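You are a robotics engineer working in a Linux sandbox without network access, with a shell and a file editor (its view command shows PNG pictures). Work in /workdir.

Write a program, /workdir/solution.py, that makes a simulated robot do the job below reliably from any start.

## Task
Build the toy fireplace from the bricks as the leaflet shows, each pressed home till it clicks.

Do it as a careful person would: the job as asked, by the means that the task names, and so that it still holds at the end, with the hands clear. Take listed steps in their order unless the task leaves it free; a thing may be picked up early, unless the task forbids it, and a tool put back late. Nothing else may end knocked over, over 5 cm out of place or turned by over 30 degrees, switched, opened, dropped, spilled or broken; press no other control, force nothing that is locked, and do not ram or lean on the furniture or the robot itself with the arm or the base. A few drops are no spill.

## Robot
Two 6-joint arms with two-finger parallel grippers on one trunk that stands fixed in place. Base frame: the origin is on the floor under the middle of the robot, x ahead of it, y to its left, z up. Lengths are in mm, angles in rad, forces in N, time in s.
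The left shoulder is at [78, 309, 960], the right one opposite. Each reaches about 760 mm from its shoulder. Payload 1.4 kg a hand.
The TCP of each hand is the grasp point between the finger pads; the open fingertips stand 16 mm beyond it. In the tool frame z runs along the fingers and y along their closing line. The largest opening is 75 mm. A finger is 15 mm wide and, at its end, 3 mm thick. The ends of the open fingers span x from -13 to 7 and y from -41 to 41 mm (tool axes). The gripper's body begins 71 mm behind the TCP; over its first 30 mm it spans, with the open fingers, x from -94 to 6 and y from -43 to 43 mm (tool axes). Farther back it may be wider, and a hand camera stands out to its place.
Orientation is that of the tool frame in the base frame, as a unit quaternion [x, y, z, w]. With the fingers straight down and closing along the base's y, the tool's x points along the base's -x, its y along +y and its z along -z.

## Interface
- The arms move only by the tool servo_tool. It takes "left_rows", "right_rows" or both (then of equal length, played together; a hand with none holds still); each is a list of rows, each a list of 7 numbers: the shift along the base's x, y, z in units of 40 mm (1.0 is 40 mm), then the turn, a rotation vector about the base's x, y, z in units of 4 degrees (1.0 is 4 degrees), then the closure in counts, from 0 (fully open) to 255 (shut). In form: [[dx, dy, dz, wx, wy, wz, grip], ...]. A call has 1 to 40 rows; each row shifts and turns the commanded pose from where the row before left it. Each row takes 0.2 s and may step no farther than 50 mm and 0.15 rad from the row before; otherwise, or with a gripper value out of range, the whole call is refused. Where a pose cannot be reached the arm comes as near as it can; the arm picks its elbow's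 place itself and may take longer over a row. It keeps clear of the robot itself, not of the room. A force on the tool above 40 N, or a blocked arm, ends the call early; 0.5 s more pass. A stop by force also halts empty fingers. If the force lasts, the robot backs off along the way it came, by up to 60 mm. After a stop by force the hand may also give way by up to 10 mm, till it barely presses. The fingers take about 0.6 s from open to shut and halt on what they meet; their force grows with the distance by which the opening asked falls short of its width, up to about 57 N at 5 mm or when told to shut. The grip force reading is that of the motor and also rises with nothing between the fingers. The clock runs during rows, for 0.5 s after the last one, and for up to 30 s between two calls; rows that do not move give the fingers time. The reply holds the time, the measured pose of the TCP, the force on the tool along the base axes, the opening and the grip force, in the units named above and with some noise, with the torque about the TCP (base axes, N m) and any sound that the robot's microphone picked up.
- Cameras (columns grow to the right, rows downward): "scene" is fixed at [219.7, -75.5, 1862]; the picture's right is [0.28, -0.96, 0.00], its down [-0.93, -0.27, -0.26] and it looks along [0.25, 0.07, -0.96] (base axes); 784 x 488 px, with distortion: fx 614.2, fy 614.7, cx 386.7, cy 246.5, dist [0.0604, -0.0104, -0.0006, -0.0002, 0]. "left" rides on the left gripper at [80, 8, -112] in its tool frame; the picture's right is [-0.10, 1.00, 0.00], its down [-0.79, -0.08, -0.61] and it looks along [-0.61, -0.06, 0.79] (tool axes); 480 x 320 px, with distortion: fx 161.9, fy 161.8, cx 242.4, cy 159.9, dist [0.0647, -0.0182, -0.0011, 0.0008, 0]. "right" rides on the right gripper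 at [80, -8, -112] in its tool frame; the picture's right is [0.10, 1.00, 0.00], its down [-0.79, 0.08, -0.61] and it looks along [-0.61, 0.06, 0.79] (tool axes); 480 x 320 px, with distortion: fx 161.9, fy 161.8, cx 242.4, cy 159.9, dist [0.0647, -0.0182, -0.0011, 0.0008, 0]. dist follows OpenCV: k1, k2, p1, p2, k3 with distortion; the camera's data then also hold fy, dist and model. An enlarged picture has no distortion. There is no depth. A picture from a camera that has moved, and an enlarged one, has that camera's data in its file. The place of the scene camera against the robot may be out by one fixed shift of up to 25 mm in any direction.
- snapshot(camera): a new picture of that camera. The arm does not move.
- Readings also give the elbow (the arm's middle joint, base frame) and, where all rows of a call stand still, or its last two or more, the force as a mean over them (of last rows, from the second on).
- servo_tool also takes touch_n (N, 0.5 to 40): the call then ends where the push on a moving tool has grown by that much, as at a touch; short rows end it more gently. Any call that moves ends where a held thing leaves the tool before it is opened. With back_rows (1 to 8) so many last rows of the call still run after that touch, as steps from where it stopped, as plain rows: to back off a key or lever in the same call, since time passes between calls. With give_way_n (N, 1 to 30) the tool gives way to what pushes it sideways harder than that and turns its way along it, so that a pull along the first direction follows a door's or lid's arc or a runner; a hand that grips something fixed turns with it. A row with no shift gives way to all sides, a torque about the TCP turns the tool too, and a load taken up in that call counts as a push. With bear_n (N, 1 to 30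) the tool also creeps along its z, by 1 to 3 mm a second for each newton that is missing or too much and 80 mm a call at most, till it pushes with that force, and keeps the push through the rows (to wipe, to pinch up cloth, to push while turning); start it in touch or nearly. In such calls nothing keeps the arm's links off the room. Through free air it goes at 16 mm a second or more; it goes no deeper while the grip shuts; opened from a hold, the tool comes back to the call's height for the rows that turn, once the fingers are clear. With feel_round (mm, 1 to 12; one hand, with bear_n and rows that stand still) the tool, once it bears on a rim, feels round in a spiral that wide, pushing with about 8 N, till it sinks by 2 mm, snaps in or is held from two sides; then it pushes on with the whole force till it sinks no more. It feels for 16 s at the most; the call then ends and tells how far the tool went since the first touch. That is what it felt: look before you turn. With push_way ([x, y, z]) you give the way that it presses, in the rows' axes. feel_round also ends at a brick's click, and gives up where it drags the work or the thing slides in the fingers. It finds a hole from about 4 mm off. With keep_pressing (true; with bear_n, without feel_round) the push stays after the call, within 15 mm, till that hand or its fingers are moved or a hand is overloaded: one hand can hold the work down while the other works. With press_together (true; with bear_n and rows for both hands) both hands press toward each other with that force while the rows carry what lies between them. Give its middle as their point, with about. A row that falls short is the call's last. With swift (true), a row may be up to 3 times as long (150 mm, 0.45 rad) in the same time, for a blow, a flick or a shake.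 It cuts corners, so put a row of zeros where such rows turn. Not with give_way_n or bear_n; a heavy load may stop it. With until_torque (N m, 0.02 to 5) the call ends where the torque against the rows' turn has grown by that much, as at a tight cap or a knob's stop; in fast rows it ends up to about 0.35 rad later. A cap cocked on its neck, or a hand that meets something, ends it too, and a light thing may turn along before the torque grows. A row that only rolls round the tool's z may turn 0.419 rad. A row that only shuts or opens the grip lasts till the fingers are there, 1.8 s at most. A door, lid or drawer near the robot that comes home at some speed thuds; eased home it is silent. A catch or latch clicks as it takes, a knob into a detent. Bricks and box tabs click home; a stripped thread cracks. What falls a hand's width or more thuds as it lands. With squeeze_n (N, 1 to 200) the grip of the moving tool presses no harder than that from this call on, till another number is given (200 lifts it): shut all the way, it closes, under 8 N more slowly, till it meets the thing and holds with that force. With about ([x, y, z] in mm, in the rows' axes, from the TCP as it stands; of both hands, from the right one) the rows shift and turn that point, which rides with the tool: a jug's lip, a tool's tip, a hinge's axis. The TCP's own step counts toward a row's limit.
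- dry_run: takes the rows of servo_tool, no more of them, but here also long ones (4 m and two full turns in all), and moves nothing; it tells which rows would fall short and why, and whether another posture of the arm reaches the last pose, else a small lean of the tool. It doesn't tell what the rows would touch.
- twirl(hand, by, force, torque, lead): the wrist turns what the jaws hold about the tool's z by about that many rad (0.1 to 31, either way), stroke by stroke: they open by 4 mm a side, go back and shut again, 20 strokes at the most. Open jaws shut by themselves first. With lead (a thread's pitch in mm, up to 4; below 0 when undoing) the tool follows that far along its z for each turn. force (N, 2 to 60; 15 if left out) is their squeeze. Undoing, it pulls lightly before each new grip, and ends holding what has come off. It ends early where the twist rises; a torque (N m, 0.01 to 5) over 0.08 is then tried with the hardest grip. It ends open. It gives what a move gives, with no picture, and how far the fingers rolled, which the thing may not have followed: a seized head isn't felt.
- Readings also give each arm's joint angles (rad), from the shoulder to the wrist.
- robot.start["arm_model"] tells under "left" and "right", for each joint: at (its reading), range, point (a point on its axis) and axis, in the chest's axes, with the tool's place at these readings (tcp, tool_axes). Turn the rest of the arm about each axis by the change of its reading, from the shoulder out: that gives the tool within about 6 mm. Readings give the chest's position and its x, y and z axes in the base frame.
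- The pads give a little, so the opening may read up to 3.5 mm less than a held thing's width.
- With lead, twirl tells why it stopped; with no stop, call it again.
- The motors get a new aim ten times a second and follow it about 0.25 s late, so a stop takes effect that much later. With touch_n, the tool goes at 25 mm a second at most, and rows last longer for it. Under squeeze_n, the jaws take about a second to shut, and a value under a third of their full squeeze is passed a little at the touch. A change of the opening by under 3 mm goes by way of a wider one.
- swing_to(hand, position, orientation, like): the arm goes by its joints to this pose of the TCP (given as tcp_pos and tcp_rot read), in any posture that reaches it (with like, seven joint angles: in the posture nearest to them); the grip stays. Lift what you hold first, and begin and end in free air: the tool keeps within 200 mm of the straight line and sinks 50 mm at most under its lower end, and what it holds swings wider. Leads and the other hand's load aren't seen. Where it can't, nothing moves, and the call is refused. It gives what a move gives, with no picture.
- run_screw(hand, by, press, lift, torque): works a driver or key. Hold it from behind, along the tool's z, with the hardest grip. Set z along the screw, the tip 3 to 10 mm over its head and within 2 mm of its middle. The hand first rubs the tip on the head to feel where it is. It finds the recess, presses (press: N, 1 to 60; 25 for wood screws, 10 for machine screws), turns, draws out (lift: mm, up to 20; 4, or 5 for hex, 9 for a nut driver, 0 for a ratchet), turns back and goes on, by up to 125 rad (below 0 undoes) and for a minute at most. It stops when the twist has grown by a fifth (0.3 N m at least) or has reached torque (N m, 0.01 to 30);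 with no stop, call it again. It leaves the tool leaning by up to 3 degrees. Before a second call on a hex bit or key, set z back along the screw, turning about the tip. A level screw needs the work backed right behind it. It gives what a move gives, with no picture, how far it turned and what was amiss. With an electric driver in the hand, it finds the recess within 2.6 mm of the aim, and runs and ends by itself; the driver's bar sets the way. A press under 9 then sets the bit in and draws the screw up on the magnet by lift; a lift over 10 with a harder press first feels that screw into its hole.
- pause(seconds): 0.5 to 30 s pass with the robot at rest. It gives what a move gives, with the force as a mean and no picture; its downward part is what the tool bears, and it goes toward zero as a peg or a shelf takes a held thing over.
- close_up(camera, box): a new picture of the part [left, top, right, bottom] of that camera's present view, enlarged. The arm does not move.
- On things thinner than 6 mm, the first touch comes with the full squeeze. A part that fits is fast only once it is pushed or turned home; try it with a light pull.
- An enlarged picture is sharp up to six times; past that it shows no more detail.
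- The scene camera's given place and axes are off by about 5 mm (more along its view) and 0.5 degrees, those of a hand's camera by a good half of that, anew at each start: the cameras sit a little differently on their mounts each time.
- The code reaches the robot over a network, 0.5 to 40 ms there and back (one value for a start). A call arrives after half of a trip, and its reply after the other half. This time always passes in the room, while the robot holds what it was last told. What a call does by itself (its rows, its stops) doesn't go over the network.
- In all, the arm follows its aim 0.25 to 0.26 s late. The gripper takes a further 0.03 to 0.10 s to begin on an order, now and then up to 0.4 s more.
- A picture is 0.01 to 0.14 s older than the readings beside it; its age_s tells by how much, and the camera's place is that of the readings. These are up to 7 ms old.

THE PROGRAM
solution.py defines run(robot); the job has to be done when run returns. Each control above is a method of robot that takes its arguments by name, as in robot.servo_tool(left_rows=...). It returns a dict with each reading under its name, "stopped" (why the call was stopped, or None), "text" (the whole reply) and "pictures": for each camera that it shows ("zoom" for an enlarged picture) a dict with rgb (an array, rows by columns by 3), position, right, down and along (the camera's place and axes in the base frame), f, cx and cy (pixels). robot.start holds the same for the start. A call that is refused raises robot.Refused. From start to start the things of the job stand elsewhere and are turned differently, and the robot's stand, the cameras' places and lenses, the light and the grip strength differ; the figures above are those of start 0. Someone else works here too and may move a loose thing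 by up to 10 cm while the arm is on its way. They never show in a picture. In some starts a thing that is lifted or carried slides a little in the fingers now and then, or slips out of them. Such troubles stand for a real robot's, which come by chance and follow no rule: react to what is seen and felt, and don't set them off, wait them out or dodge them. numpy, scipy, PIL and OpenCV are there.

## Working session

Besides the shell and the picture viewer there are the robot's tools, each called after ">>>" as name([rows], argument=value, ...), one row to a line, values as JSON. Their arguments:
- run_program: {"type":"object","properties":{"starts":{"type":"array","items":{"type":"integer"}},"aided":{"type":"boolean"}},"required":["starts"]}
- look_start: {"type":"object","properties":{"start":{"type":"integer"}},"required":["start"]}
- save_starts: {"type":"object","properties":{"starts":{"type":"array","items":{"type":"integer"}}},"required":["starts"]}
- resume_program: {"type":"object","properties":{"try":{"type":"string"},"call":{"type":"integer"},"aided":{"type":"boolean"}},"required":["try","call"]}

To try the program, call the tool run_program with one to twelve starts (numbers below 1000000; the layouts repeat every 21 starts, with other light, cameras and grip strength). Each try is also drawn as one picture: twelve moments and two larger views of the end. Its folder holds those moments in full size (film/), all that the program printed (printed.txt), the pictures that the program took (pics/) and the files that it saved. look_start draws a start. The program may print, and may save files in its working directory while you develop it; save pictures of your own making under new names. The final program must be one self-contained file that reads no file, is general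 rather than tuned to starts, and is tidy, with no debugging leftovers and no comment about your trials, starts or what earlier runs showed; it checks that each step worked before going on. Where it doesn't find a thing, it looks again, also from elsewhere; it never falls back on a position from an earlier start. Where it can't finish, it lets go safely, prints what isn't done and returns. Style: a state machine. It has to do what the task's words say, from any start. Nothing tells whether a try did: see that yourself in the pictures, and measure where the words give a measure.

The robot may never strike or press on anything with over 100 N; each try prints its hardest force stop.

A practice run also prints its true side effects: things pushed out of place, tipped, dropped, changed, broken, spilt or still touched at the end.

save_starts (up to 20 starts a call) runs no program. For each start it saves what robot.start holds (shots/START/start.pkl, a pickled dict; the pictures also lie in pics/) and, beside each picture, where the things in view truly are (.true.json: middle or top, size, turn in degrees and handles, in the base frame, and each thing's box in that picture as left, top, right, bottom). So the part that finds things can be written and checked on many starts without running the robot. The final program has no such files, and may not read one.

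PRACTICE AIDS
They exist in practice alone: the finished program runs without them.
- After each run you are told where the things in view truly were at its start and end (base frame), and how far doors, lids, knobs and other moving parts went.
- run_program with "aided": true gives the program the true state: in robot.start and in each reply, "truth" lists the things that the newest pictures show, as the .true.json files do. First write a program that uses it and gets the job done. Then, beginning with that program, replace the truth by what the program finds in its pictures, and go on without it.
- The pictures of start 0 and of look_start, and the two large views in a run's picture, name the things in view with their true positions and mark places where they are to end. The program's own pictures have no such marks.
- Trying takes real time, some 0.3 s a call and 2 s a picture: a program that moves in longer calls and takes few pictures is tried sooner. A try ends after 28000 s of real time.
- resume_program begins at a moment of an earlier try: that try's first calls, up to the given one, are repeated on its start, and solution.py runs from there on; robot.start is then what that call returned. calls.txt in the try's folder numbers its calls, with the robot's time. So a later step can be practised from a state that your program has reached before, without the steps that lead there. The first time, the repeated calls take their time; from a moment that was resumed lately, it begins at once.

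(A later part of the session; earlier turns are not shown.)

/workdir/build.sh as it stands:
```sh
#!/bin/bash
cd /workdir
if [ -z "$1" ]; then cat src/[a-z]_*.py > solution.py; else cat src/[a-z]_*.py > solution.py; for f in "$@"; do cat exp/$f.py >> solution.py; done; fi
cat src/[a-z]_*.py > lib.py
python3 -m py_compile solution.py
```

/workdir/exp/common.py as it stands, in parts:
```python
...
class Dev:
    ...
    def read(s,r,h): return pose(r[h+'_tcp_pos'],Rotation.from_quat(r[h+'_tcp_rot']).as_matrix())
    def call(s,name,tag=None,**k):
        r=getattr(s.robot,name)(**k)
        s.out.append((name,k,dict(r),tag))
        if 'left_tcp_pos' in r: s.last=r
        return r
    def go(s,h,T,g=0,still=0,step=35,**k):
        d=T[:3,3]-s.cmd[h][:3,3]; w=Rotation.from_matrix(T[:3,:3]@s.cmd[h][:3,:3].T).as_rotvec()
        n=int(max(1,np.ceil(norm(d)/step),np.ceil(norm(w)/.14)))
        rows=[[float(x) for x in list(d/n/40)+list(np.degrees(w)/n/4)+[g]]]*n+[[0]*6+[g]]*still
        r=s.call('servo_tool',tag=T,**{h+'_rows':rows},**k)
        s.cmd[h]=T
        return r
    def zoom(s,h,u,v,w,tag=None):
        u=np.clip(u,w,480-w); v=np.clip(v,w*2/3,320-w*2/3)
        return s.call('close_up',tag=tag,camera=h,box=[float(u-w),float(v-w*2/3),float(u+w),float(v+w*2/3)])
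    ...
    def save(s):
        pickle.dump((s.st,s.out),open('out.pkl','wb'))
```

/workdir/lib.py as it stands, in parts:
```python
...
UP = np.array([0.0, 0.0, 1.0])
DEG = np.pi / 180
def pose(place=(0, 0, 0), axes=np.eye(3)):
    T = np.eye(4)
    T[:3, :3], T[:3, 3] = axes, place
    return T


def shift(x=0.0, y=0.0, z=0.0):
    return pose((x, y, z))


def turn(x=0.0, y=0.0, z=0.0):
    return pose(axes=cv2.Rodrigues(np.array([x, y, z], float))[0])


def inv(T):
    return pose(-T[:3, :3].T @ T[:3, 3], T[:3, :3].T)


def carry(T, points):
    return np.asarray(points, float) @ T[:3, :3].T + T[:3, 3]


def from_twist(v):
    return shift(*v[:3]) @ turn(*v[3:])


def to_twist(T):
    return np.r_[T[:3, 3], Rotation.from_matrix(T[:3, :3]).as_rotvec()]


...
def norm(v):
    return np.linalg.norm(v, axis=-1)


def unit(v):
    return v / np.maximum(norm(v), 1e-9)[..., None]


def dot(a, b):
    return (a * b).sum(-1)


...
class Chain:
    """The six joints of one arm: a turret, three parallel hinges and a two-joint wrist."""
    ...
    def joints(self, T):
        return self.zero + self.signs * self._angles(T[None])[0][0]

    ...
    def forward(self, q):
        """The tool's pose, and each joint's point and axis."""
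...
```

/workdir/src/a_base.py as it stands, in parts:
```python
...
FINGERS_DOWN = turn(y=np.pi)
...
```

```bash
cd /workdir
cat > src/b_shapes.py <<'E'

# ---------------------------------------------------------------- the bricks and the leaflet

PITCH, BRICK, PLATE = 16.0, 19.2, 6.4
STUD_RADIUS, STUD_BORE, STUD_HEIGHT = 4.7, 3.1, 4.4
SEAM = 0.1


def prism(profile, half_width):
    return np.array([(x, y, z) for y in (-half_width, half_width) for x, z in profile], float)


def line_samples(a, b, spacing=1.2):
    count = max(2, int(norm(b - a) / spacing))
    along = (np.arange(count)[:, None] + 0.5) / count
    return np.c_[a + along * (b - a), np.tile(unit(b - a), (count, 1))]


def ring_samples(centre, radius, count):
    a = (np.arange(count) + 0.5) * 2 * np.pi / count
    return np.c_[centre + radius * np.c_[np.cos(a), np.sin(a), 0 * a], -np.sin(a), np.cos(a), 0 * a]


class Solid:
    """A convex body."""

    def __init__(self, corners, planes=None):
        self.corners = np.asarray(corners, float)
        self.planes = np.unique(ConvexHull(corners).equations.round(6), axis=0) if planes is None else planes

    def moved(self, T):
        return Solid(carry(T, self.corners), self.planes @ inv(T))

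    def gap(self, points):
        return (points @ self.planes[:, :3].T + self.planes[:, 3]).max(-1)

    def hides(self, points, margin):
        """Which of the points it hides from an eye at the origin, when grown by the margin."""
        rate = points @ self.planes[:, :3].T
        rate[np.abs(rate) < 1e-9] = 1e-9
        t = (margin - self.planes[:, 3]) / rate
        return np.where(rate < 0, t, 0).max(1) < np.minimum(np.where(rate > 0, t, 1).min(1), 1)


class Shape:
    """A kind of brick. Its origin is the middle of its underside; x runs along it, and down a slope."""

    def __init__(self, name, colour, nx, ny, height, form="box"):
        self.name, self.colour, self.height, self.form = name, colour, height, form
        self.half = a, b = np.array([nx, ny]) * PITCH / 2 - SEAM
        self.period = 2 * np.pi if form == "slope" else np.pi / 2 if nx == ny else np.pi
        cells = [((i - (nx - 1) / 2) * PITCH, (j - (ny - 1) / 2) * PITCH, height)
                 for i in range(nx) for j in range(ny)]
        self.studs = np.array([c for c in cells if form != "slope" or c[0] < 0])
        if form == "round":
            edges = [ring_samples((0, 0, z), a, 40) for z in (0, height)]
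            self.solids = [Solid(np.vstack(edges)[::2, :3])]
        else:
            profile = [(-a, 0), (a, 0), (a, height), (-a, height)]
            parts = [profile]
            if form == "slope":
                profile = [(-a, 0), (a, 0), (a, 4.0), (0, height), (-a, height)]
                parts = [profile]
            elif form == "arch":
                leg, crown = a - PITCH + 2 * SEAM, height - PLATE
                profile = [(leg, 0), (a, 0), (a, height), (-a, height), (-a, 0), (-leg, 0)]
                parts = [[(s * leg, 0), (s * a, 0), (s * a, height), (s * leg, height)] for s in (-1, 1)]
                parts.append([(-a, crown), (a, crown), (a, height), (-a, height)])
            self.solids = [Solid(prism(part, b)) for part in parts]
            c, n = prism(profile, b), len(profile)
            edges = [line_samples(c[i], c[i + n]) for i in range(n)]
            edges += [line_samples(c[i + k], c[(i + 1) % n + k]) for i in range(n - (form == "arch")) for k in (0, n)]
        outline = sum(map(len, edges))
        for stud in self.studs:
            top = stud + UP * STUD_HEIGHT
            edges += [ring_samples(top, STUD_RADIUS, 16), ring_samples(top, STUD_BORE, 16),
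                      ring_samples(stud, STUD_RADIUS, 8)]
        self.edges = np.vstack(edges)
        self.on_stud = np.arange(len(self.edges)) >= outline
        self.corners = np.vstack([s.corners for s in self.solids])
        self.radius = norm(self.corners[:, :2]).max()


BASE = Shape("green base plate", "green", 10, 6, PLATE)
BLACK = Shape("black 1x4 brick", "black", 4, 1, BRICK)
FLAME = Shape("orange sloped brick", "orange", 2, 2, BRICK, "slope")
HEARTH = Shape("beige 2x3 plate", "beige", 3, 2, PLATE)
RED = Shape("red 2x2 brick", "red", 2, 2, BRICK)
ARCH = Shape("white arch", "white", 6, 2, BRICK, "arch")
WHITE = Shape("white 1x2 brick", "white", 2, 1, BRICK)
MANTEL = Shape("brown 2x4 plate", "brown", 4, 2, PLATE)
HOOD = Shape("grey sloped brick", "grey", 2, 2, BRICK, "slope")
CHIMNEY = Shape("grey 2x2 brick", "grey", 2, 2, BRICK)
CANDLE = Shape("yellow round brick", "yellow", 1, 1, BRICK, "round")

E
cat > src/c_vision.py <<'E'

# ---------------------------------------------------------------- fitting models to pictures

class Picture:
    """An enlarged picture, which has no distortion."""

    def __init__(self, data):
        self.rgb = np.ascontiguousarray(data["rgb"])
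        self.f, self.centre = float(data["f"]), np.array([data["cx"], data["cy"]], float)
        self.size = np.array(self.rgb.shape[1::-1])
        axes = Rotation.from_matrix(np.c_[data["right"], data["down"], data["along"]]).as_matrix()
        self.read = pose(data["position"], axes)
        self.tone = np.log(cv2.GaussianBlur(self.rgb.astype(np.float32), (0, 0), 0.7) + 20)

    def project(self, points):
        return self.centre + self.f * points[..., :2] / np.maximum(points[..., 2:], 1)

    def rays(self, pixels):
        flat = (np.asarray(pixels, float) - self.centre) / self.f
        return np.concatenate([flat, np.ones_like(flat[..., :1])], -1)

    def shows(self, pixels, border=2):
        return ((pixels > border) & (pixels < self.size - 1 - border)).all(-1)

    def slopes(self, pixels, normals, offsets):
        """The strength of an edge across each normal, at each offset along it."""
        along = normals[:, ::-1] * (-1, 1)
        change = 0
        for side, way in itertools.product((-1.3, 0, 1.3), (-1, 1)):
            at = (pixels + side * along)[:, None] + (offsets + way * 0.75)[None, :, None] * normals[:, None]
            change = change + way * cv2.remap(self.tone, at.astype(np.float32), None, cv2.INTER_LINEAR,
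                                              borderMode=cv2.BORDER_REPLICATE)
        return norm(change) / (3 * np.sqrt(3))


class Outline:
    """The edges of rigidly joined bricks that a camera sees; T takes their frame to the camera's."""

    def __init__(self, picture, parts, T, screens=(), margin=1.5):
        eye = inv(T)[:3, 3]
        edges, owner, on_stud = [], [], []
        for index, (shape, place) in enumerate(parts):
            own, flags = shape.edges, shape.on_stud
            if shape.form == "round":
                side = unit(np.cross(carry(inv(place), eye), UP)) * shape.half[0]
                own = np.vstack([own] + [line_samples(s * side, s * side + UP * shape.height, 0.8) for s in (-1, 1)])
                flags = np.r_[flags, np.zeros(len(own) - len(flags), bool)]
            edges.append(np.c_[carry(place, own[:, :3]), own[:, 3:] @ place[:3, :3].T])
            owner.append(np.full(len(own), index))
            on_stud.append(flags)
        edges, owner, on_stud = np.vstack(edges), np.concatenate(owner), np.concatenate(on_stud)
        seen = carry(T, edges[:, :3])
        keep = np.flatnonzero((seen[:, 2] > 20) & picture.shows(picture.project(seen), 4))
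        bodies = [(solid.moved(T @ place), -0.12) for shape, place in parts for solid in shape.solids]
        for solid, grown in [(screen, margin) for screen in screens] + bodies:
            keep = keep[~solid.hides(seen[keep], grown)]
        studs = np.vstack([carry(place, shape.studs) for shape, place in parts])
        keep = keep[~self._behind_studs(edges[keep, :3], eye, studs)]
        self.points, self.tangents = edges[keep, :3], edges[keep, 3:]
        self.owner, self.on_stud, self.picture = owner[keep], on_stud[keep], picture

    @staticmethod
    def _behind_studs(points, eye, studs):
        hidden = np.zeros(len(points), bool)
        for level in np.unique(studs[:, 2].round(1)):
            row = studs[np.abs(studs[:, 2] - level) < 0.1]
            near = np.flatnonzero((points[:, 2] < level + STUD_HEIGHT - 0.2) & (points[:, 2] > level - 25))
            p = points[near]
            run = (eye - p)[:, :2] / np.maximum(eye[2] - p[:, 2:], 1)
            to = row[None, :, :2] - p[:, None, :2]
            rise = dot(to, run[:, None]) / np.maximum(dot(run, run), 1e-9)[:, None]
            rise = np.clip(rise, np.maximum(level - p[:, 2:], 0), level + STUD_HEIGHT - p[:, 2:])
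            hidden[near] |= (norm(to - rise[..., None] * run[:, None]) < STUD_RADIUS - 0.1).any(1)
        return hidden

    def __len__(self):
        return len(self.points)

    def drawn(self, T):
        """The edge points in the camera's frame, their pixels, and the edges' normals in the picture."""
        seen = carry(T, self.points)
        pixels = self.picture.project(seen)
        along = unit(self.picture.project(seen + 0.1 * self.tangents @ T[:3, :3].T) - pixels)
        return seen, pixels, along[:, ::-1] * (-1, 1)

    def match(self, pixels, normals, reach):
        """For each point, the offset of the likeliest edge along its normal, and how plain that edge is."""
        step = 0.5 if reach < 4 else 1.0
        offsets = np.arange(-np.ceil(reach) - step, np.ceil(reach) + 1.5 * step, step)
        s = self.picture.slopes(pixels, normals, offsets)
        before, here, after = s[:, :-2], s[:, 1:-1], s[:, 2:]
        plain = here ** 2 / (here ** 2 + 0.05 ** 2) * ((here >= before) & (here > after))
        best = (plain * np.sqrt(here) * np.exp(-(offsets[1:-1] / reach) ** 2)).argmax(1)
        pick = np.arange(len(s)), best
        bend = np.minimum(before[pick] - 2 * here[pick] + after[pick], -1e-9)
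        return offsets[1:-1][best] + step * np.clip((before[pick] - after[pick]) / (2 * bend), -0.5, 0.5), plain[pick]

    def support(self, T):
        """For each point, from 0 to 1, how well the picture bears it out."""
        _, pixels, normals = self.drawn(T)
        offset, plain = self.match(pixels, normals, 2)
        return plain * np.exp(-0.5 * (offset / 1.0) ** 2)

    def refine(self, T, reaches, spread, prior=None):
        """Draws the edges onto the picture's. The spread (mm, rad) ties the pose to the prior."""
        prior = T if prior is None else prior
        stiffness = np.diag(1 / np.asarray(spread, float) ** 2)
        for reach in reaches:
            seen, pixels, normals = self.drawn(T)
            offset, plain = self.match(pixels, normals, reach)
            pull = np.c_[normals, -dot(normals, seen[:, :2]) / seen[:, 2]] * (self.picture.f / seen[:, 2:])
            pull = pull @ T[:3, :3]
            J = np.c_[pull, np.cross(self.points, pull)]
            strayed, change = to_twist(inv(prior) @ T), np.zeros(6)
            for scale in (reach / 2, reach / 3, reach / 4):
                scale = max(scale, 0.6)
                weight = plain / (1 + ((offset - J @ change) / scale) ** 2) / (3 * scale) ** 2
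                self.information = J.T @ (J * weight[:, None]) + stiffness
                change = np.linalg.solve(self.information, J.T @ (weight * offset) - stiffness @ strayed)
            T = T @ from_twist(change)
        return T

E
./build.sh; cat > tmp/cal1.py <<'E'
import sys; sys.path.insert(0,'/workdir')
from lib import *
import pickle,time
np.set_printoptions(precision=3,suppress=True,linewidth=160)
def fingers(w):
    out=[]
    for s in (-1,1):
        out.append(Solid([(x,s*(w/2+y),z) for z,xs,ys in ((16,(7,-8),(0,3)),(-8,(7,-32),(0,8))) for x in xs for y in ys]))
        out.append(Solid([(x,s*(w/2+y),z) for z,xs,ys in ((-8,(7,-32),(0,8)),(-50,(7,-75),(0,28)),(-75,(7,-90),(0,28))) for x in xs for y in ys]))
    out.append(Solid([(x,y,z) for x in (8,-94) for y in (-60,60) for z in (-65,-100)]))
    return out
def draw(pic,ol,T,im=None,k=2):
    if im is None: im=cv2.resize(pic.rgb[:,:,::-1],None,fx=k,fy=k,interpolation=cv2.INTER_CUBIC)
    _,px,_=ol.drawn(T); s=ol.support(T)
    for p,v in zip(px,s):
        q=((p+.5)*k-.5).round().astype(int)
        if 0<=q[0]<im.shape[1] and 0<=q[1]<im.shape[0]: im[q[1],q[0]]=(255,255,0) if v>.3 else (255,0,255)
    return im
def find_plate(pic,Tcw,P,screens):
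    r=pic.rgb.astype(float)
    m=((r[...,1]>1.5*r[...,0]+3)&(r[...,1]>1.4*r[...,2]+3)).astype('u1')
    n,lab,stt,_=cv2.connectedComponentsWithStats(cv2.morphologyEx(m,cv2.MORPH_CLOSE,np.ones((3,3))))
    if n<2: return None
    m=(lab==1+stt[1:,4].argmax()).astype('u1')
    hull=cv2.convexHull(cv2.findNonZero(m))
    if len(hull)<4: return None
    q=cv2.approxPolyN(hull.astype('f4'),4).reshape(-1,2).astype(float)
    obj=np.array([(-80,-48,4),(80,-48,4),(80,48,4),(-80,48,4.)])
    pr=pic.project(carry(Tcw@P,obj))
    c=min([np.roll(q[::d],k,0) for k in range(4) for d in (1,-1)],key=lambda c:norm(c-c.mean(0)-pr+pr.mean(0)).sum())
    T=Tcw@P
    K=np.array([[pic.f,0,pic.centre[0]],[0,pic.f,pic.centre[1]],[0,0,1]])
    ok,rv,tv=cv2.solvePnP(obj*[1.01,1.02,1],c,K,None,to_twist(T)[3:].copy(),T[:3,3].copy(),True)
    T=from_twist(np.r_[tv.ravel(),rv.ravel()])
    for it in range(2):
        ol=Outline(pic,[(BASE,np.eye(4))],T,screens,4)
        if len(ol)<300: return None
        T=ol.refine(T,(6,5,4,3,2,2) if it==0 else (3,2,2,1.5,1.5),[30]*3+[.3]*3)
    return T,ol
if __name__=='__main__':
  res={};ims=[]
  for s in (4,13):
    st,o=pickle.load(open(f'runs/005_start{s}/out.pkl','rb'))
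    t=st['truth'][0]; P=shift(t['centre'][0],t['centre'][1],740)@turn(z=t['yaw']*DEG)
    for i,(n,k,r,tag) in enumerate(o):
        if n=='servo_tool': last=r; continue
        if tag[0]=='piece': continue
        h=tag[1]; pic=Picture(r['pictures']['zoom'])
        Tt=pose(last[h+'_tcp_pos'],Rotation.from_quat(last[h+'_tcp_rot']).as_matrix())
        t0=time.time()
        f=find_plate(pic,inv(pic.read),P,[x.moved(inv(pic.read)@Tt) for x in fingers(75)])
        if f is None: continue
        T,ol=f; q=ol.support(T).mean()
        C=P@inv(T)
        if i%24==1: print(s,i,h,len(ol),'%.2f'%q,C[:3,3]-pic.read[:3,3],to_twist(C@inv(pic.read))[3:]/DEG,'%.2f'%(time.time()-t0))
        res.setdefault((s,h),[]).append(dict(i=i,tag=tag[0],q=q,n=len(ol),T=T,read=pic.read,tool=Tt,P=P,j=np.delete(last[h+'_joint angles'],2),info=ol.information,F=last[h+'_contact_force']))
        if s==4 and i in (9,91): ims.append(draw(pic,ol,T))
  pickle.dump(res,open('tmp/cal.pkl','wb'))
  cv2.imwrite('tmp/a.png',np.hstack(ims))
  for k,v in res.items(): print(k,np.percentile([x['q'] for x in v],[0,10,25,50,100]),len(v))
E
python3 tmp/cal1.py
```

```text
4 25 right 2461 0.34 [-102.711    6.615 -115.266] [-27.719 -25.405  19.779] 0.14
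4 49 right 2740 0.78 [-1.026 -0.423 -4.19 ] [ 0.819  2.999 -2.015] 0.15
4 73 right 2286 0.79 [ 9.809 -2.7   -6.684] [-0.101  1.978 -2.928] 0.13
4 97 right 2381 0.82 [ 0.561  1.04  -4.947] [-0.165  2.691 -2.896] 0.14
4 121 right 2394 0.81 [ 1.352  0.111 -5.344] [-0.194  2.682 -3.028] 0.15
13 25 right 2562 0.77 [ 0.76  -7.738 -0.462] [-0.907  1.067 -0.523] 0.11
13 73 right 1211 0.39 [  70.722 -173.73   -38.806] [31.329  6.956 21.457] 0.06
13 97 right 2387 0.24 [   2.928 -110.05   -86.773] [30.954 -6.371  9.408] 0.12
13 121 right 2388 0.24 [   2.804 -110.569  -89.696] [31.7   -6.562  9.636] 0.11
(4, 'right') [0.277 0.343 0.767 0.812 0.852] 64
(4, 'left') [0.234 0.399 0.757 0.803 0.849] 64
(13, 'right') [0.236 0.239 0.243 0.347 0.863] 61
(13, 'left') [0.316 0.415 0.446 0.466 0.838] 63
```

View /workdir/tmp/a.png

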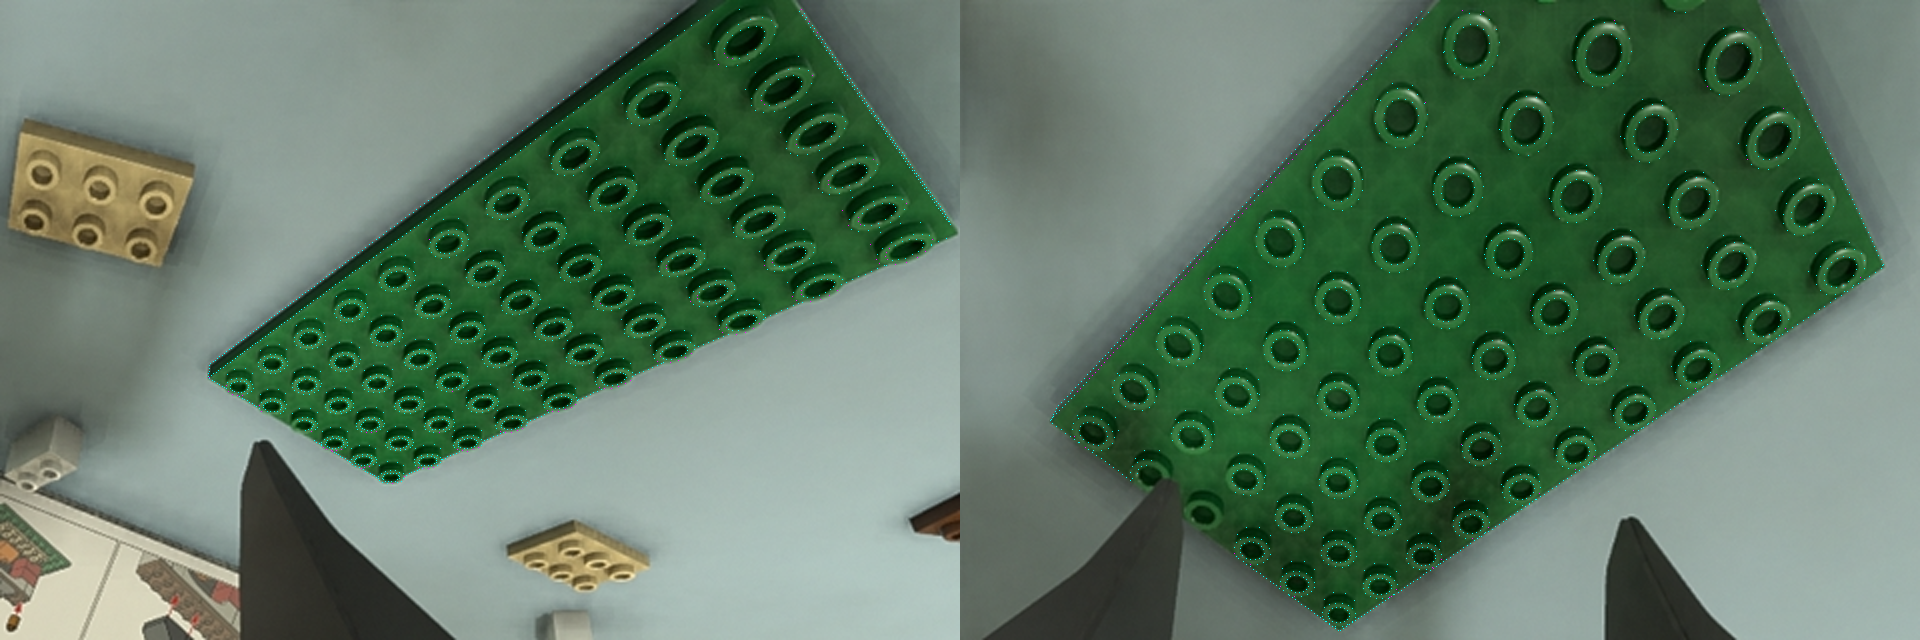

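```bash
cd /workdir && cat > tmp/cal2.py <<'E'
import sys; sys.path.insert(0,'/workdir')
from lib import *
import pickle,time
from scipy.optimize import least_squares
np.set_printoptions(precision=2,suppress=True,linewidth=170)
res=pickle.load(open('tmp/cal.pkl','rb'))
for (s,h),v in res.items():
    if s!=4: continue
    st=pickle.load(open(f'shots/{s}/start.pkl','rb'))
    ch=Chain(st['arm_model'][h],pose((0,0,960)))
    prev=None; dirn=np.zeros(6)
    for x in v:
        x['jq']=ch.joints(x['tool'])
        if prev is not None: dirn=np.clip(dirn+(x['jq']-prev)/0.004,-1,1)
        x['dir']=dirn; prev=x['jq']
        F,p,a=ch.forward(x['jq']); x['Fi']=inv(F)
        cg=carry(F,[-44,0,-100])
        tq=lambda j,c: dot(a[j],np.cross(c-p[j],-UP))/300
        x['tq']=np.array([0,tq(1,cg)*.5+.5*tq(1,(p[2]+p[3])/2),.7*tq(2,cg)+.3*tq(2,p[3]),tq(3,cg),tq(4,cg),tq(5,carry(F,[80,0,-100]))])
    v=[x for x in v if x['q']>.7]
    for name,use in (('rigid',[0,1]),('offs',[0,1,2]),('offs+sag',[0,1,2,3]),('+play',[0,1,2,3,4]),('+dir',[0,1,2,3,5]),('all',[0,1,2,3,4,5])):
        def f(z,raw=False):
            Z=np.zeros((6,6)); Z[use]=z.reshape(-1,6)
            sc=np.r_[1,1,1,DEG,DEG,DEG]; out=[]
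            for x in v:
                dq=(Z[2]+Z[3]*x['tq']+Z[4]*np.tanh(x['tq']*30)+Z[5]*x['dir'])*DEG
                C=ch.forward(x['jq']+dq)[0]@x['Fi']@x['read']@from_twist(Z[0]*sc)
                Cm=x['P']@from_twist(Z[1]*sc*[1,1,1,1,1,1])@inv(x['T'])
                M=inv(x['read'])@x['tool']
                out.append(to_twist(inv(C@M)@Cm@M)/sc)
            out=np.array(out)
            return out if raw else np.r_[(out*[1,1,1,4,4,4]).ravel(),z*.05,Z[1]*[1,1,1,3,3,1]]
        r=least_squares(f,np.zeros(6*len(use)),loss='soft_l1')
        print(s,h,name,len(v),f(r.x,True).std(0))
        if name in('offs+sag','all'): print(r.x.reshape(-1,6))
E
python3 tmp/cal2.py
```

```text
4 right rigid 50 [2.   1.71 1.76 0.39 0.57 0.27]
4 right offs 50 [0.51 0.79 0.48 0.12 0.13 0.12]
4 right offs+sag 50 [0.48 0.75 0.37 0.09 0.11 0.11]
[[ 4.38  2.67  5.45  0.11 -0.84  1.17]
 [ 1.06  0.75 -0.02 -0.31 -0.77 -1.42]
 [-1.62  0.04  0.47  1.16 -2.    1.64]
 [ 0.    0.48 -0.2   1.6   1.01 -0.16]]
4 right +play 50 [0.48 0.75 0.39 0.08 0.09 0.11]
4 right +dir 50 [0.45 0.41 0.27 0.09 0.1  0.09]
4 right all 50 [0.47 0.41 0.28 0.08 0.09 0.09]
[[ 5.72  3.43  4.75  0.09 -1.29  1.74]
 [ 0.91  0.65  0.07 -0.31 -0.85 -1.38]
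 [-1.68  0.19  0.17  1.1  -2.06  0.87]
 [ 0.    0.38 -0.21  0.92 -2.88 -0.1 ]
 [-0.    0.19  0.17  0.12  0.24 -0.02]
 [-0.11 -0.03  0.01  0.01 -0.05 -0.03]]
4 left rigid 55 [1.17 1.44 1.19 0.26 0.25 0.2 ]
4 left offs 55 [0.6  0.85 0.48 0.12 0.12 0.12]
4 left offs+sag 55 [0.56 0.84 0.39 0.1  0.11 0.12]
[[-2.04 -0.32 -3.24  0.19  0.14  0.46]
 [ 4.37 -1.03  0.14  0.4  -0.2   0.13]
 [-0.01 -0.5   0.4   0.78  0.97 -1.66]
 [-0.    0.41 -0.15  1.53  0.92 -0.12]]
4 left +play 55 [0.54 0.85 0.4  0.1  0.1  0.12]
4 left +dir 55 [0.58 0.57 0.29 0.1  0.1  0.1 ]
4 left all 55 [0.58 0.57 0.29 0.1  0.1  0.1 ]
[[-1.78  0.28 -3.77  0.18  0.09  0.52]
 [ 4.23 -1.01  0.13  0.37 -0.27  0.17]
 [ 0.01 -0.13  0.12  0.79  0.97 -1.55]
 [-0.    0.36 -0.11  0.97 -0.14 -0.7 ]
 [ 0.   -0.13  0.12  0.07  0.1   0.03]
 [-0.11 -0.03  0.02  0.01 -0.03 -0.02]]
```

```bash
cd /workdir
cat > exp/push.py <<'E'
def run(robot):
    D=Dev(robot)
    tr=robot.start['truth']
    t=[t for t in tr if 'green' in t['name']][0]; pl=np.array(t['centre'])
    for h,sg in (('left',1),('right',-1)):
        T=shift(400,sg*300,900)@FINGERS_DOWN
        for g in (40,110,180,235):
            D.go(h,T,g,3); D.zoom(h,242,150,40,('finger',h))
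        D.go(h,shift(230,sg*470,960)@turn(z=sg*.6)@FINGERS_DOWN)
    h='right'
    P=shift(pl[0],pl[1],740)@turn(z=t['yaw']*DEG)
    p=min([carry(P,[a*64,b*24,0]) for a in (-1,1) for b in (-1,1)],key=lambda p:norm(p[:2]-D.chain[h].foot))
    D.go(h,shift(*p)@shift(z=100)@FINGERS_DOWN,255)
    D.go(h,shift(*p)@shift(z=45)@FINGERS_DOWN,255)
    r=D.go(h,shift(*p)@shift(z=15)@FINGERS_DOWN,255,step=3,touch_n=8); print(r['text'])
    D.zoom(h,242,140,90)
    r=D.call('servo_tool',right_rows=[[0,.1,0,0,0,0,255]]*30,bear_n=4); print(r['text'])
    D.zoom(h,242,140,120)
    D.call('servo_tool',right_rows=[[0,0,.5,0,0,0,255]]*6)
    D.save()
E
./build.sh common push
```

```text
(no output)
```

>>> run_program(starts=[0,6], aided=true)

```text
start 0: the program ran to its end; ended at 34 s after 25 calls; force stops 0; side effects: none; picture: runs/006_start0/film.png
truly, at the start (base frame, mm): green base plate middle [513.0, -189.0, 745.0], turned 11.0 degrees; black one-by-four brick middle [440.0, 114.0, 752.0], turned 2.0 degrees; black one-by-four brick middle [504.0, -386.0, 752.0], turned 1.0 degrees; orange two-by-two sloped brick middle [650.0, -438.0, 752.0], turned -59.0 degrees; beige two-by-three building plate middle [674.0, -12.0, 745.0], turned 171.0 degrees; beige two-by-three building plate middle [436.0, -562.0, 745.0], turned 89.0 degrees; red two-by-two brick middle [426.0, 19.0, 752.0], turned 54.0 degrees; red two-by-two brick middle [413.0, 202.0, 752.0], turned -71.0 degrees; red two-by-two brick middle [575.0, -72.0, 752.0], turned -59.0 degrees; red two-by-two brick middle [544.0, -483.0, 752.0], turned 84.0 degrees; white two-by-six arch brick middle [624.0, -349.0, 752.0], turned -61.0 degrees; white one-by-two brick middle [376.0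, -468.0, 752.0], turned -131.0 degrees; white one-by-two brick middle [545.0, 119.0, 752.0], turned 24.0 degrees; brown two-by-four building plate middle [535.0, 255.0, 745.0], turned -16.0 degrees; brown two-by-four building plate middle [618.0, 272.0, 745.0], turned 74.0 degrees; grey two-by-two sloped brick middle [480.0, -432.0, 752.0], turned -125.0 degrees
truly, at the end (base frame, mm): green base plate middle [403.0, -84.0, 745.0], turned 34.0 degrees; black one-by-four brick middle [440.0, 114.0, 752.0], turned 2.0 degrees; black one-by-four brick middle [504.0, -386.0, 752.0], turned 1.0 degrees; orange two-by-two sloped brick middle [650.0, -438.0, 752.0], turned -59.0 degrees; beige two-by-three building plate middle [674.0, -12.0, 745.0], turned 171.0 degrees; beige two-by-three building plate middle [436.0, -562.0, 745.0], turned 89.0 degrees; red two-by-two brick middle [426.0, 19.0, 752.0], turned 54.0 degrees; red two-by-two brick middle [413.0, 202.0, 752.0], turned -71.0 degrees; red two-by-two brick middle [575.0, -72.0, 752.0], turned -59.0 degrees; red two-by-two brick middle [544.0, -483.0, 752.0], turned 84.0 degrees; white two-by-six arch brick middle [624.0, -349.0, 752.0], turned -61.0 degrees; white one-by-two brick middle [376.0, -468.0, 752.0], turned -131.0 degrees; white one-by-two brick middle [545.0, 119.0, 752.0], turned 24.0 degrees; brown two-by-four building plate middle [535.0, 255.0, 745.0], turned -16.0 degrees; brown two-by-four building plate middle [618.0, 272.0, 745.0], turned 74.0 degrees; grey two-by-two sloped brick middle [480.0, -432.0, 752.0], turned -125.0 degrees
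time_s: 25.4
left_tcp_pos: [230.5, 469.9, 959.7]
left_tcp_rot: [-0.295, 0.956, 0.002, -0.001]
left_contact_force: [0.3, 0.5, -0.1]
left_moment: [0.01, -0.04, 0.03]
left_width: 75.0
left_gripper_force: 0.1
left_joint angles: [-0.754, 0.047, 0.0, 1.857, 1.236, 1.574, -0.154]
left_elbow: [83.7, 322.5, 1224.8]
right_tcp_pos: [455.0, -223.8, 756.3]
right_tcp_rot: [0.001, 1.0, 0.001, -0.001]
right_contact_force: [0.2, 1.5, 2.2]
right_moment: [-0.01, 0.06, 0.05]
right_width: 0.3
right_gripper_force: 39.6
right_joint angles: [0.171, 0.906, 0.0, 1.431, 0.806, 1.569, 0.173]
right_elbow: [282.8, -260.7, 1124.3]
right joints allow a turn about the tool's z of: [1.92, -2.269]
chest position: [-0.1, 0.2, 959.9]
chest axes: [[1.0, 0.0, 0.0], [0.0, 1.0, 0.0], [0.0, 0.0, 1.0]]
time_s: 32.0
left_tcp_pos: [230.6, 469.9, 959.8]
left_tcp_rot: [-0.295, 0.956, 0.002, -0.001]
left_contact_force: [1.3, 0.3, -0.2]
left_moment: [0.04, 0.0, 0.02]
left_width: 75.0
left_gripper_force: 0.2
left_joint angles: [-0.754, 0.047, 0.0, 1.857, 1.236, 1.574, -0.154]
left_elbow: [83.7, 322.5, 1224.8]
right_tcp_pos: [450.8, -118.3, 755.3]
right_tcp_rot: [-0.005, 0.999, -0.031, -0.008]
right_contact_force: [-3.6, -4.9, 4.9]
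right_moment: [-0.13, -0.02, -0.01]
right_width: 0.3
right_gripper_force: 40.0
right_joint angles: [0.414, 1.044, 0.0, 1.168, 0.969, 1.621, 0.405]
right_elbow: [284.9, -199.2, 1090.6]
right joints allow a turn about the tool's z of: [1.571, -2.443]
chest position: [-0.1, 0.2, 959.9]
chest axes: [[1.0, 0.0, 0.0001], [0.0, 1.0, 0.0001], [-0.0001, -0.0001, 1.0]]

start 6: the program ran to its end; ended at 32 s after 25 calls; force stops 0; side effects: none; picture: runs/006_start6/film.png
truly, at the start (base frame, mm): green base plate middle [483.0, -186.0, 745.0], turned -92.0 degrees; black one-by-four brick middle [426.0, -22.0, 752.0], turned 95.0 degrees; black one-by-four brick middle [512.0, -345.0, 752.0], turned 8.0 degrees; orange two-by-two sloped brick middle [323.0, -244.0, 752.0], turned 98.0 degrees; beige two-by-three building plate middle [338.0, -46.0, 745.0], turned 178.0 degrees; beige two-by-three building plate middle [491.0, -473.0, 745.0], turned -122.0 degrees; red two-by-two brick middle [405.0, 330.0, 752.0], turned -64.0 degrees; red two-by-two brick middle [454.0, 108.0, 752.0], turned 18.0 degrees; red two-by-two brick middle [555.0, 126.0, 752.0], turned 76.0 degrees; red two-by-two brick middle [308.0, -299.0, 752.0], turned -144.0 degrees; white two-by-six arch brick middle [380.0, -336.0, 752.0], turned 70.0 degrees; white one-by-two brick middle [585.0, -302.0, 752.0], turned -4.0 degrees; white one-by-two brick middle [558.0, -64.0, 752.0], turned 147.0 degrees; brown two-by-four building plate middle [590.0, -151.0, 745.0], turned 83.0 degrees; brown two-by-four building plate middle [369.0, 133.0, 745.0], turned -23.0 degrees; grey two-by-two sloped brick middle [427.0, -481.0, 752.0], turned -12.0 degrees
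truly, at the end (base frame, mm): green base plate middle [480.0, -79.0, 745.0], turned -92.0 degrees; black one-by-four brick middle [418.0, 30.0, 752.0], turned 112.0 degrees; black one-by-four brick middle [512.0, -345.0, 752.0], turned 8.0 degrees; orange two-by-two sloped brick middle [323.0, -244.0, 752.0], turned 98.0 degrees; beige two-by-three building plate middle [338.0, -46.0, 745.0], turned 178.0 degrees; beige two-by-three building plate middle [491.0, -473.0, 745.0], turned -122.0 degrees; red two-by-two brick middle [405.0, 330.0, 752.0], turned -64.0 degrees; red two-by-two brick middle [454.0, 108.0, 752.0], turned 18.0 degrees; red two-by-two brick middle [555.0, 126.0, 752.0], turned 76.0 degrees; red two-by-two brick middle [308.0, -299.0, 752.0], turned -144.0 degrees; white two-by-six arch brick middle [380.0, -336.0, 752.0], turned 70.0 degrees; white one-by-two brick middle [585.0, -302.0, 752.0], turned -4.0 degrees; white one-by-two brick middle [558.0, -64.0, 752.0], turned 147.0 degrees; brown two-by-four building plate middle [590.0, -151.0, 745.0], turned 83.0 degrees; brown two-by-four building plate middle [369.0, 133.0, 745.0], turned -23.0 degrees; grey two-by-two sloped brick middle [427.0, -481.0, 752.0], turned -12.0 degrees
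time_s: 23.8
left_tcp_pos: [230.0, 469.8, 959.6]
left_tcp_rot: [-0.297, 0.955, 0.003, 0.0]
left_contact_force: [-0.2, -0.5, 0.2]
left_moment: [0.03, -0.02, 0.03]
left_width: 75.1
left_gripper_force: 0.0
left_joint angles: [-0.754, 0.045, 0.0, 1.861, 1.234, 1.574, -0.152]
left_elbow: [83.2, 321.9, 1225.4]
right_tcp_pos: [457.4, -248.9, 762.2]
right_tcp_rot: [0.0, 1.0, -0.001, 0.001]
right_contact_force: [-2.7, -0.9, 1.7]
right_moment: [-0.02, 0.04, 0.01]
right_width: 0.0
right_gripper_force: 39.6
right_joint angles: [0.115, 0.888, 0.0, 1.438, 0.813, 1.573, 0.115]
right_elbow: [284.0, -273.3, 1127.2]
right joints allow a turn about the tool's z of: [1.92, -2.269]
chest position: [-0.1, -0.0, 960.0]
chest axes: [[1.0, 0.0, 0.0], [0.0, 1.0, 0.0], [0.0, 0.0, 1.0]]
stopped in row 10 (right hand): the force on the tool changed by as much as was asked; the commanded pose now lies on the row's line, as far along as the tool got
time_s: 30.4
left_tcp_pos: [230.1, 469.8, 959.7]
left_tcp_rot: [-0.297, 0.955, 0.003, 0.0]
left_contact_force: [-0.5, -0.2, -0.2]
left_moment: [0.02, -0.02, 0.04]
left_width: 75.1
left_gripper_force: 0.1
left_joint angles: [-0.754, 0.045, 0.0, 1.861, 1.234, 1.574, -0.152]
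left_elbow: [83.2, 321.9, 1225.4]
right_tcp_pos: [453.1, -135.4, 761.0]
right_tcp_rot: [-0.004, 1.0, -0.013, -0.008]
right_contact_force: [-5.1, -3.6, 6.2]
right_moment: [-0.03, -0.02, 0.0]
right_width: 0.0
right_gripper_force: 39.8
right_joint angles: [0.368, 1.0, 0.0, 1.227, 0.939, 1.59, 0.36]
right_elbow: [290.2, -212.8, 1102.0]
right joints allow a turn about the tool's z of: [1.745, -2.443]
chest position: [-0.2, -0.0, 960.0]
chest axes: [[1.0, 0.0, 0.0001], [0.0, 1.0, 0.0], [-0.0001, 0.0, 1.0]]
```

```bash
cd /workdir && cat > tmp/fing.py <<'E'
import sys; sys.path.insert(0,'/workdir')
from lib import *
import pickle
np.set_printoptions(precision=2,suppress=True,linewidth=170)
ims=[]
for s in (0,6):
    st,o=pickle.load(open(f'runs/006_start{s}/out.pkl','rb'))
    obs={}
    for n,k,r,tag in o:
        if n=='servo_tool': last=r; continue
        if not tag: continue
        h=tag[1]; pic=Picture(r['pictures']['zoom'])
        if s==0: ims.append(pic.rgb[:,:,::-1])
        g=pic.rgb[...,1].astype(float); m=(g<(np.percentile(g,5)+np.median(g[:60]))/2).astype('u1')
        n_,lab=cv2.connectedComponents(m); m=np.isin(lab,np.unique(lab[-1][lab[-1]>0]))
        xs=np.flatnonzero(m.any(0)); top=np.where(m.any(0),m.argmax(0),999)
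        a=top.argmin(); t2=top.copy(); t2[max(0,a-28):a+28]=999; b=t2.argmin()
        tips=[]
        for c in sorted((a,b)):
            y=top[c]; xx=np.flatnonzero(m[y+4,max(0,c-20):c+20])+max(0,c-20); tips.append((xx.mean(),y-.5))
        obs.setdefault(h,[]).append((last[h+'_width'],pic.rays(tips),tips,pic,m))
    for h,v in obs.items():
        ch=Chain(st['arm_model'][h],pose((0,0,960))); p=st['pictures'][h]
        R=ch.tool[:3,:3].T@np.c_[p['right'],p['down'],p['along']]
        A=[];b=[]
        for w,rays,tips,_,_ in v:
            for sg,d in zip((-1,1),unit(rays)@R.T):
                Pm=np.eye(3)-np.outer(d,d)
                A.append(np.c_[Pm,-Pm[:,1]*sg]); b.append(Pm@[6,sg*w/2,16])
        x=np.linalg.lstsq(np.vstack(A),np.concatenate(b),rcond=None)[0]
        print(s,h,x,(np.vstack(A)@x-np.concatenate(b)).std(),[w[0] for w in v])
        w,rays,tips,pic,m=v[1]
        if s==0:
          for sg,t in zip((-1,1),tips):
            O=[];I=[]
            for dy in (2,5,10,20,40,60,80,110):
                y=int(t[1]+.5+dy); xx=np.flatnonzero(m[y]); xx=xx[(xx-240)*sg>0]
                o_,i_=(xx.min()-.5,xx.max()+.5) if sg<0 else (xx.max()+.5,xx.min()-.5)
                for L,u in ((O,o_),(I,i_)):
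                    d=R@pic.rays((u,y)); q=x[:3]+d*(6-x[0])/d[0]; L.append((q[1]*sg-w/2,q[2]))
            print(sg,'outer',np.array(O).ravel());print(sg,'inner',np.array(I).ravel())
cv2.imwrite('tmp/a.png',np.vstack([np.hstack(ims[:4:2]),np.hstack(ims[5:8:2])]))
E
python3 tmp/fing.py
```

```text
0 left [  77.24    7.3  -108.98    1.46] 0.03958790154641075 [62.9, 42.7, 22.0, 6.1]
-1 outer [  2.68  15.36   3.02  14.56   3.28  13.19   3.78  10.51   4.59   5.36   5.49   0.52   6.35  -4.05   7.42 -10.49]
-1 inner [ -0.06  14.91  -0.32  14.02  -0.64  12.56  -1.27   9.73  -2.61   4.3   -7.16  -1.27 -16.12  -7.11 -15.85 -13.46]
1 outer [  2.77  15.16   2.94  14.25   3.17  12.77   3.75   9.87   4.72   4.36   5.64  -0.8    6.62  -5.67   8.1  -12.45]
1 inner [  0.94  15.47  -0.15  14.78  -0.32  13.36  -0.64  10.59  -1.25   5.3   -1.83   0.32  -2.25  -4.39  -2.65 -11.  ]
0 right [ 41.6    2.79 -50.63 -13.69] 5.273461103735347 [62.9, 42.8, 22.0, 6.1]
-1 outer [-17.41  13.86 -17.17  13.35 -16.54  12.48 -16.09  10.92 -15.9    8.09 -16.06   5.48 -16.02   2.99 -15.41  -0.54]
-1 inner [-19.38  14.22 -19.93  13.86 -20.87  13.26 -23.44  12.22 -25.63   9.72 -25.76   7.04 -25.75   4.49 -24.75   0.8 ]Traceback (most recent call last):
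  File "/workdir/tmp/fing.py", line 38, in <module>
    o_,i_=(xx.min()-.5,xx.max()+.5) if sg<0 else (xx.max()+.5,xx.min()-.5)
                                                  ~~~~~~^^
    return umr_maximum(a, axis, None, out, keepdims, initial, where)
ValueError: zero-size array to reduction operation maximum which has no identity
```

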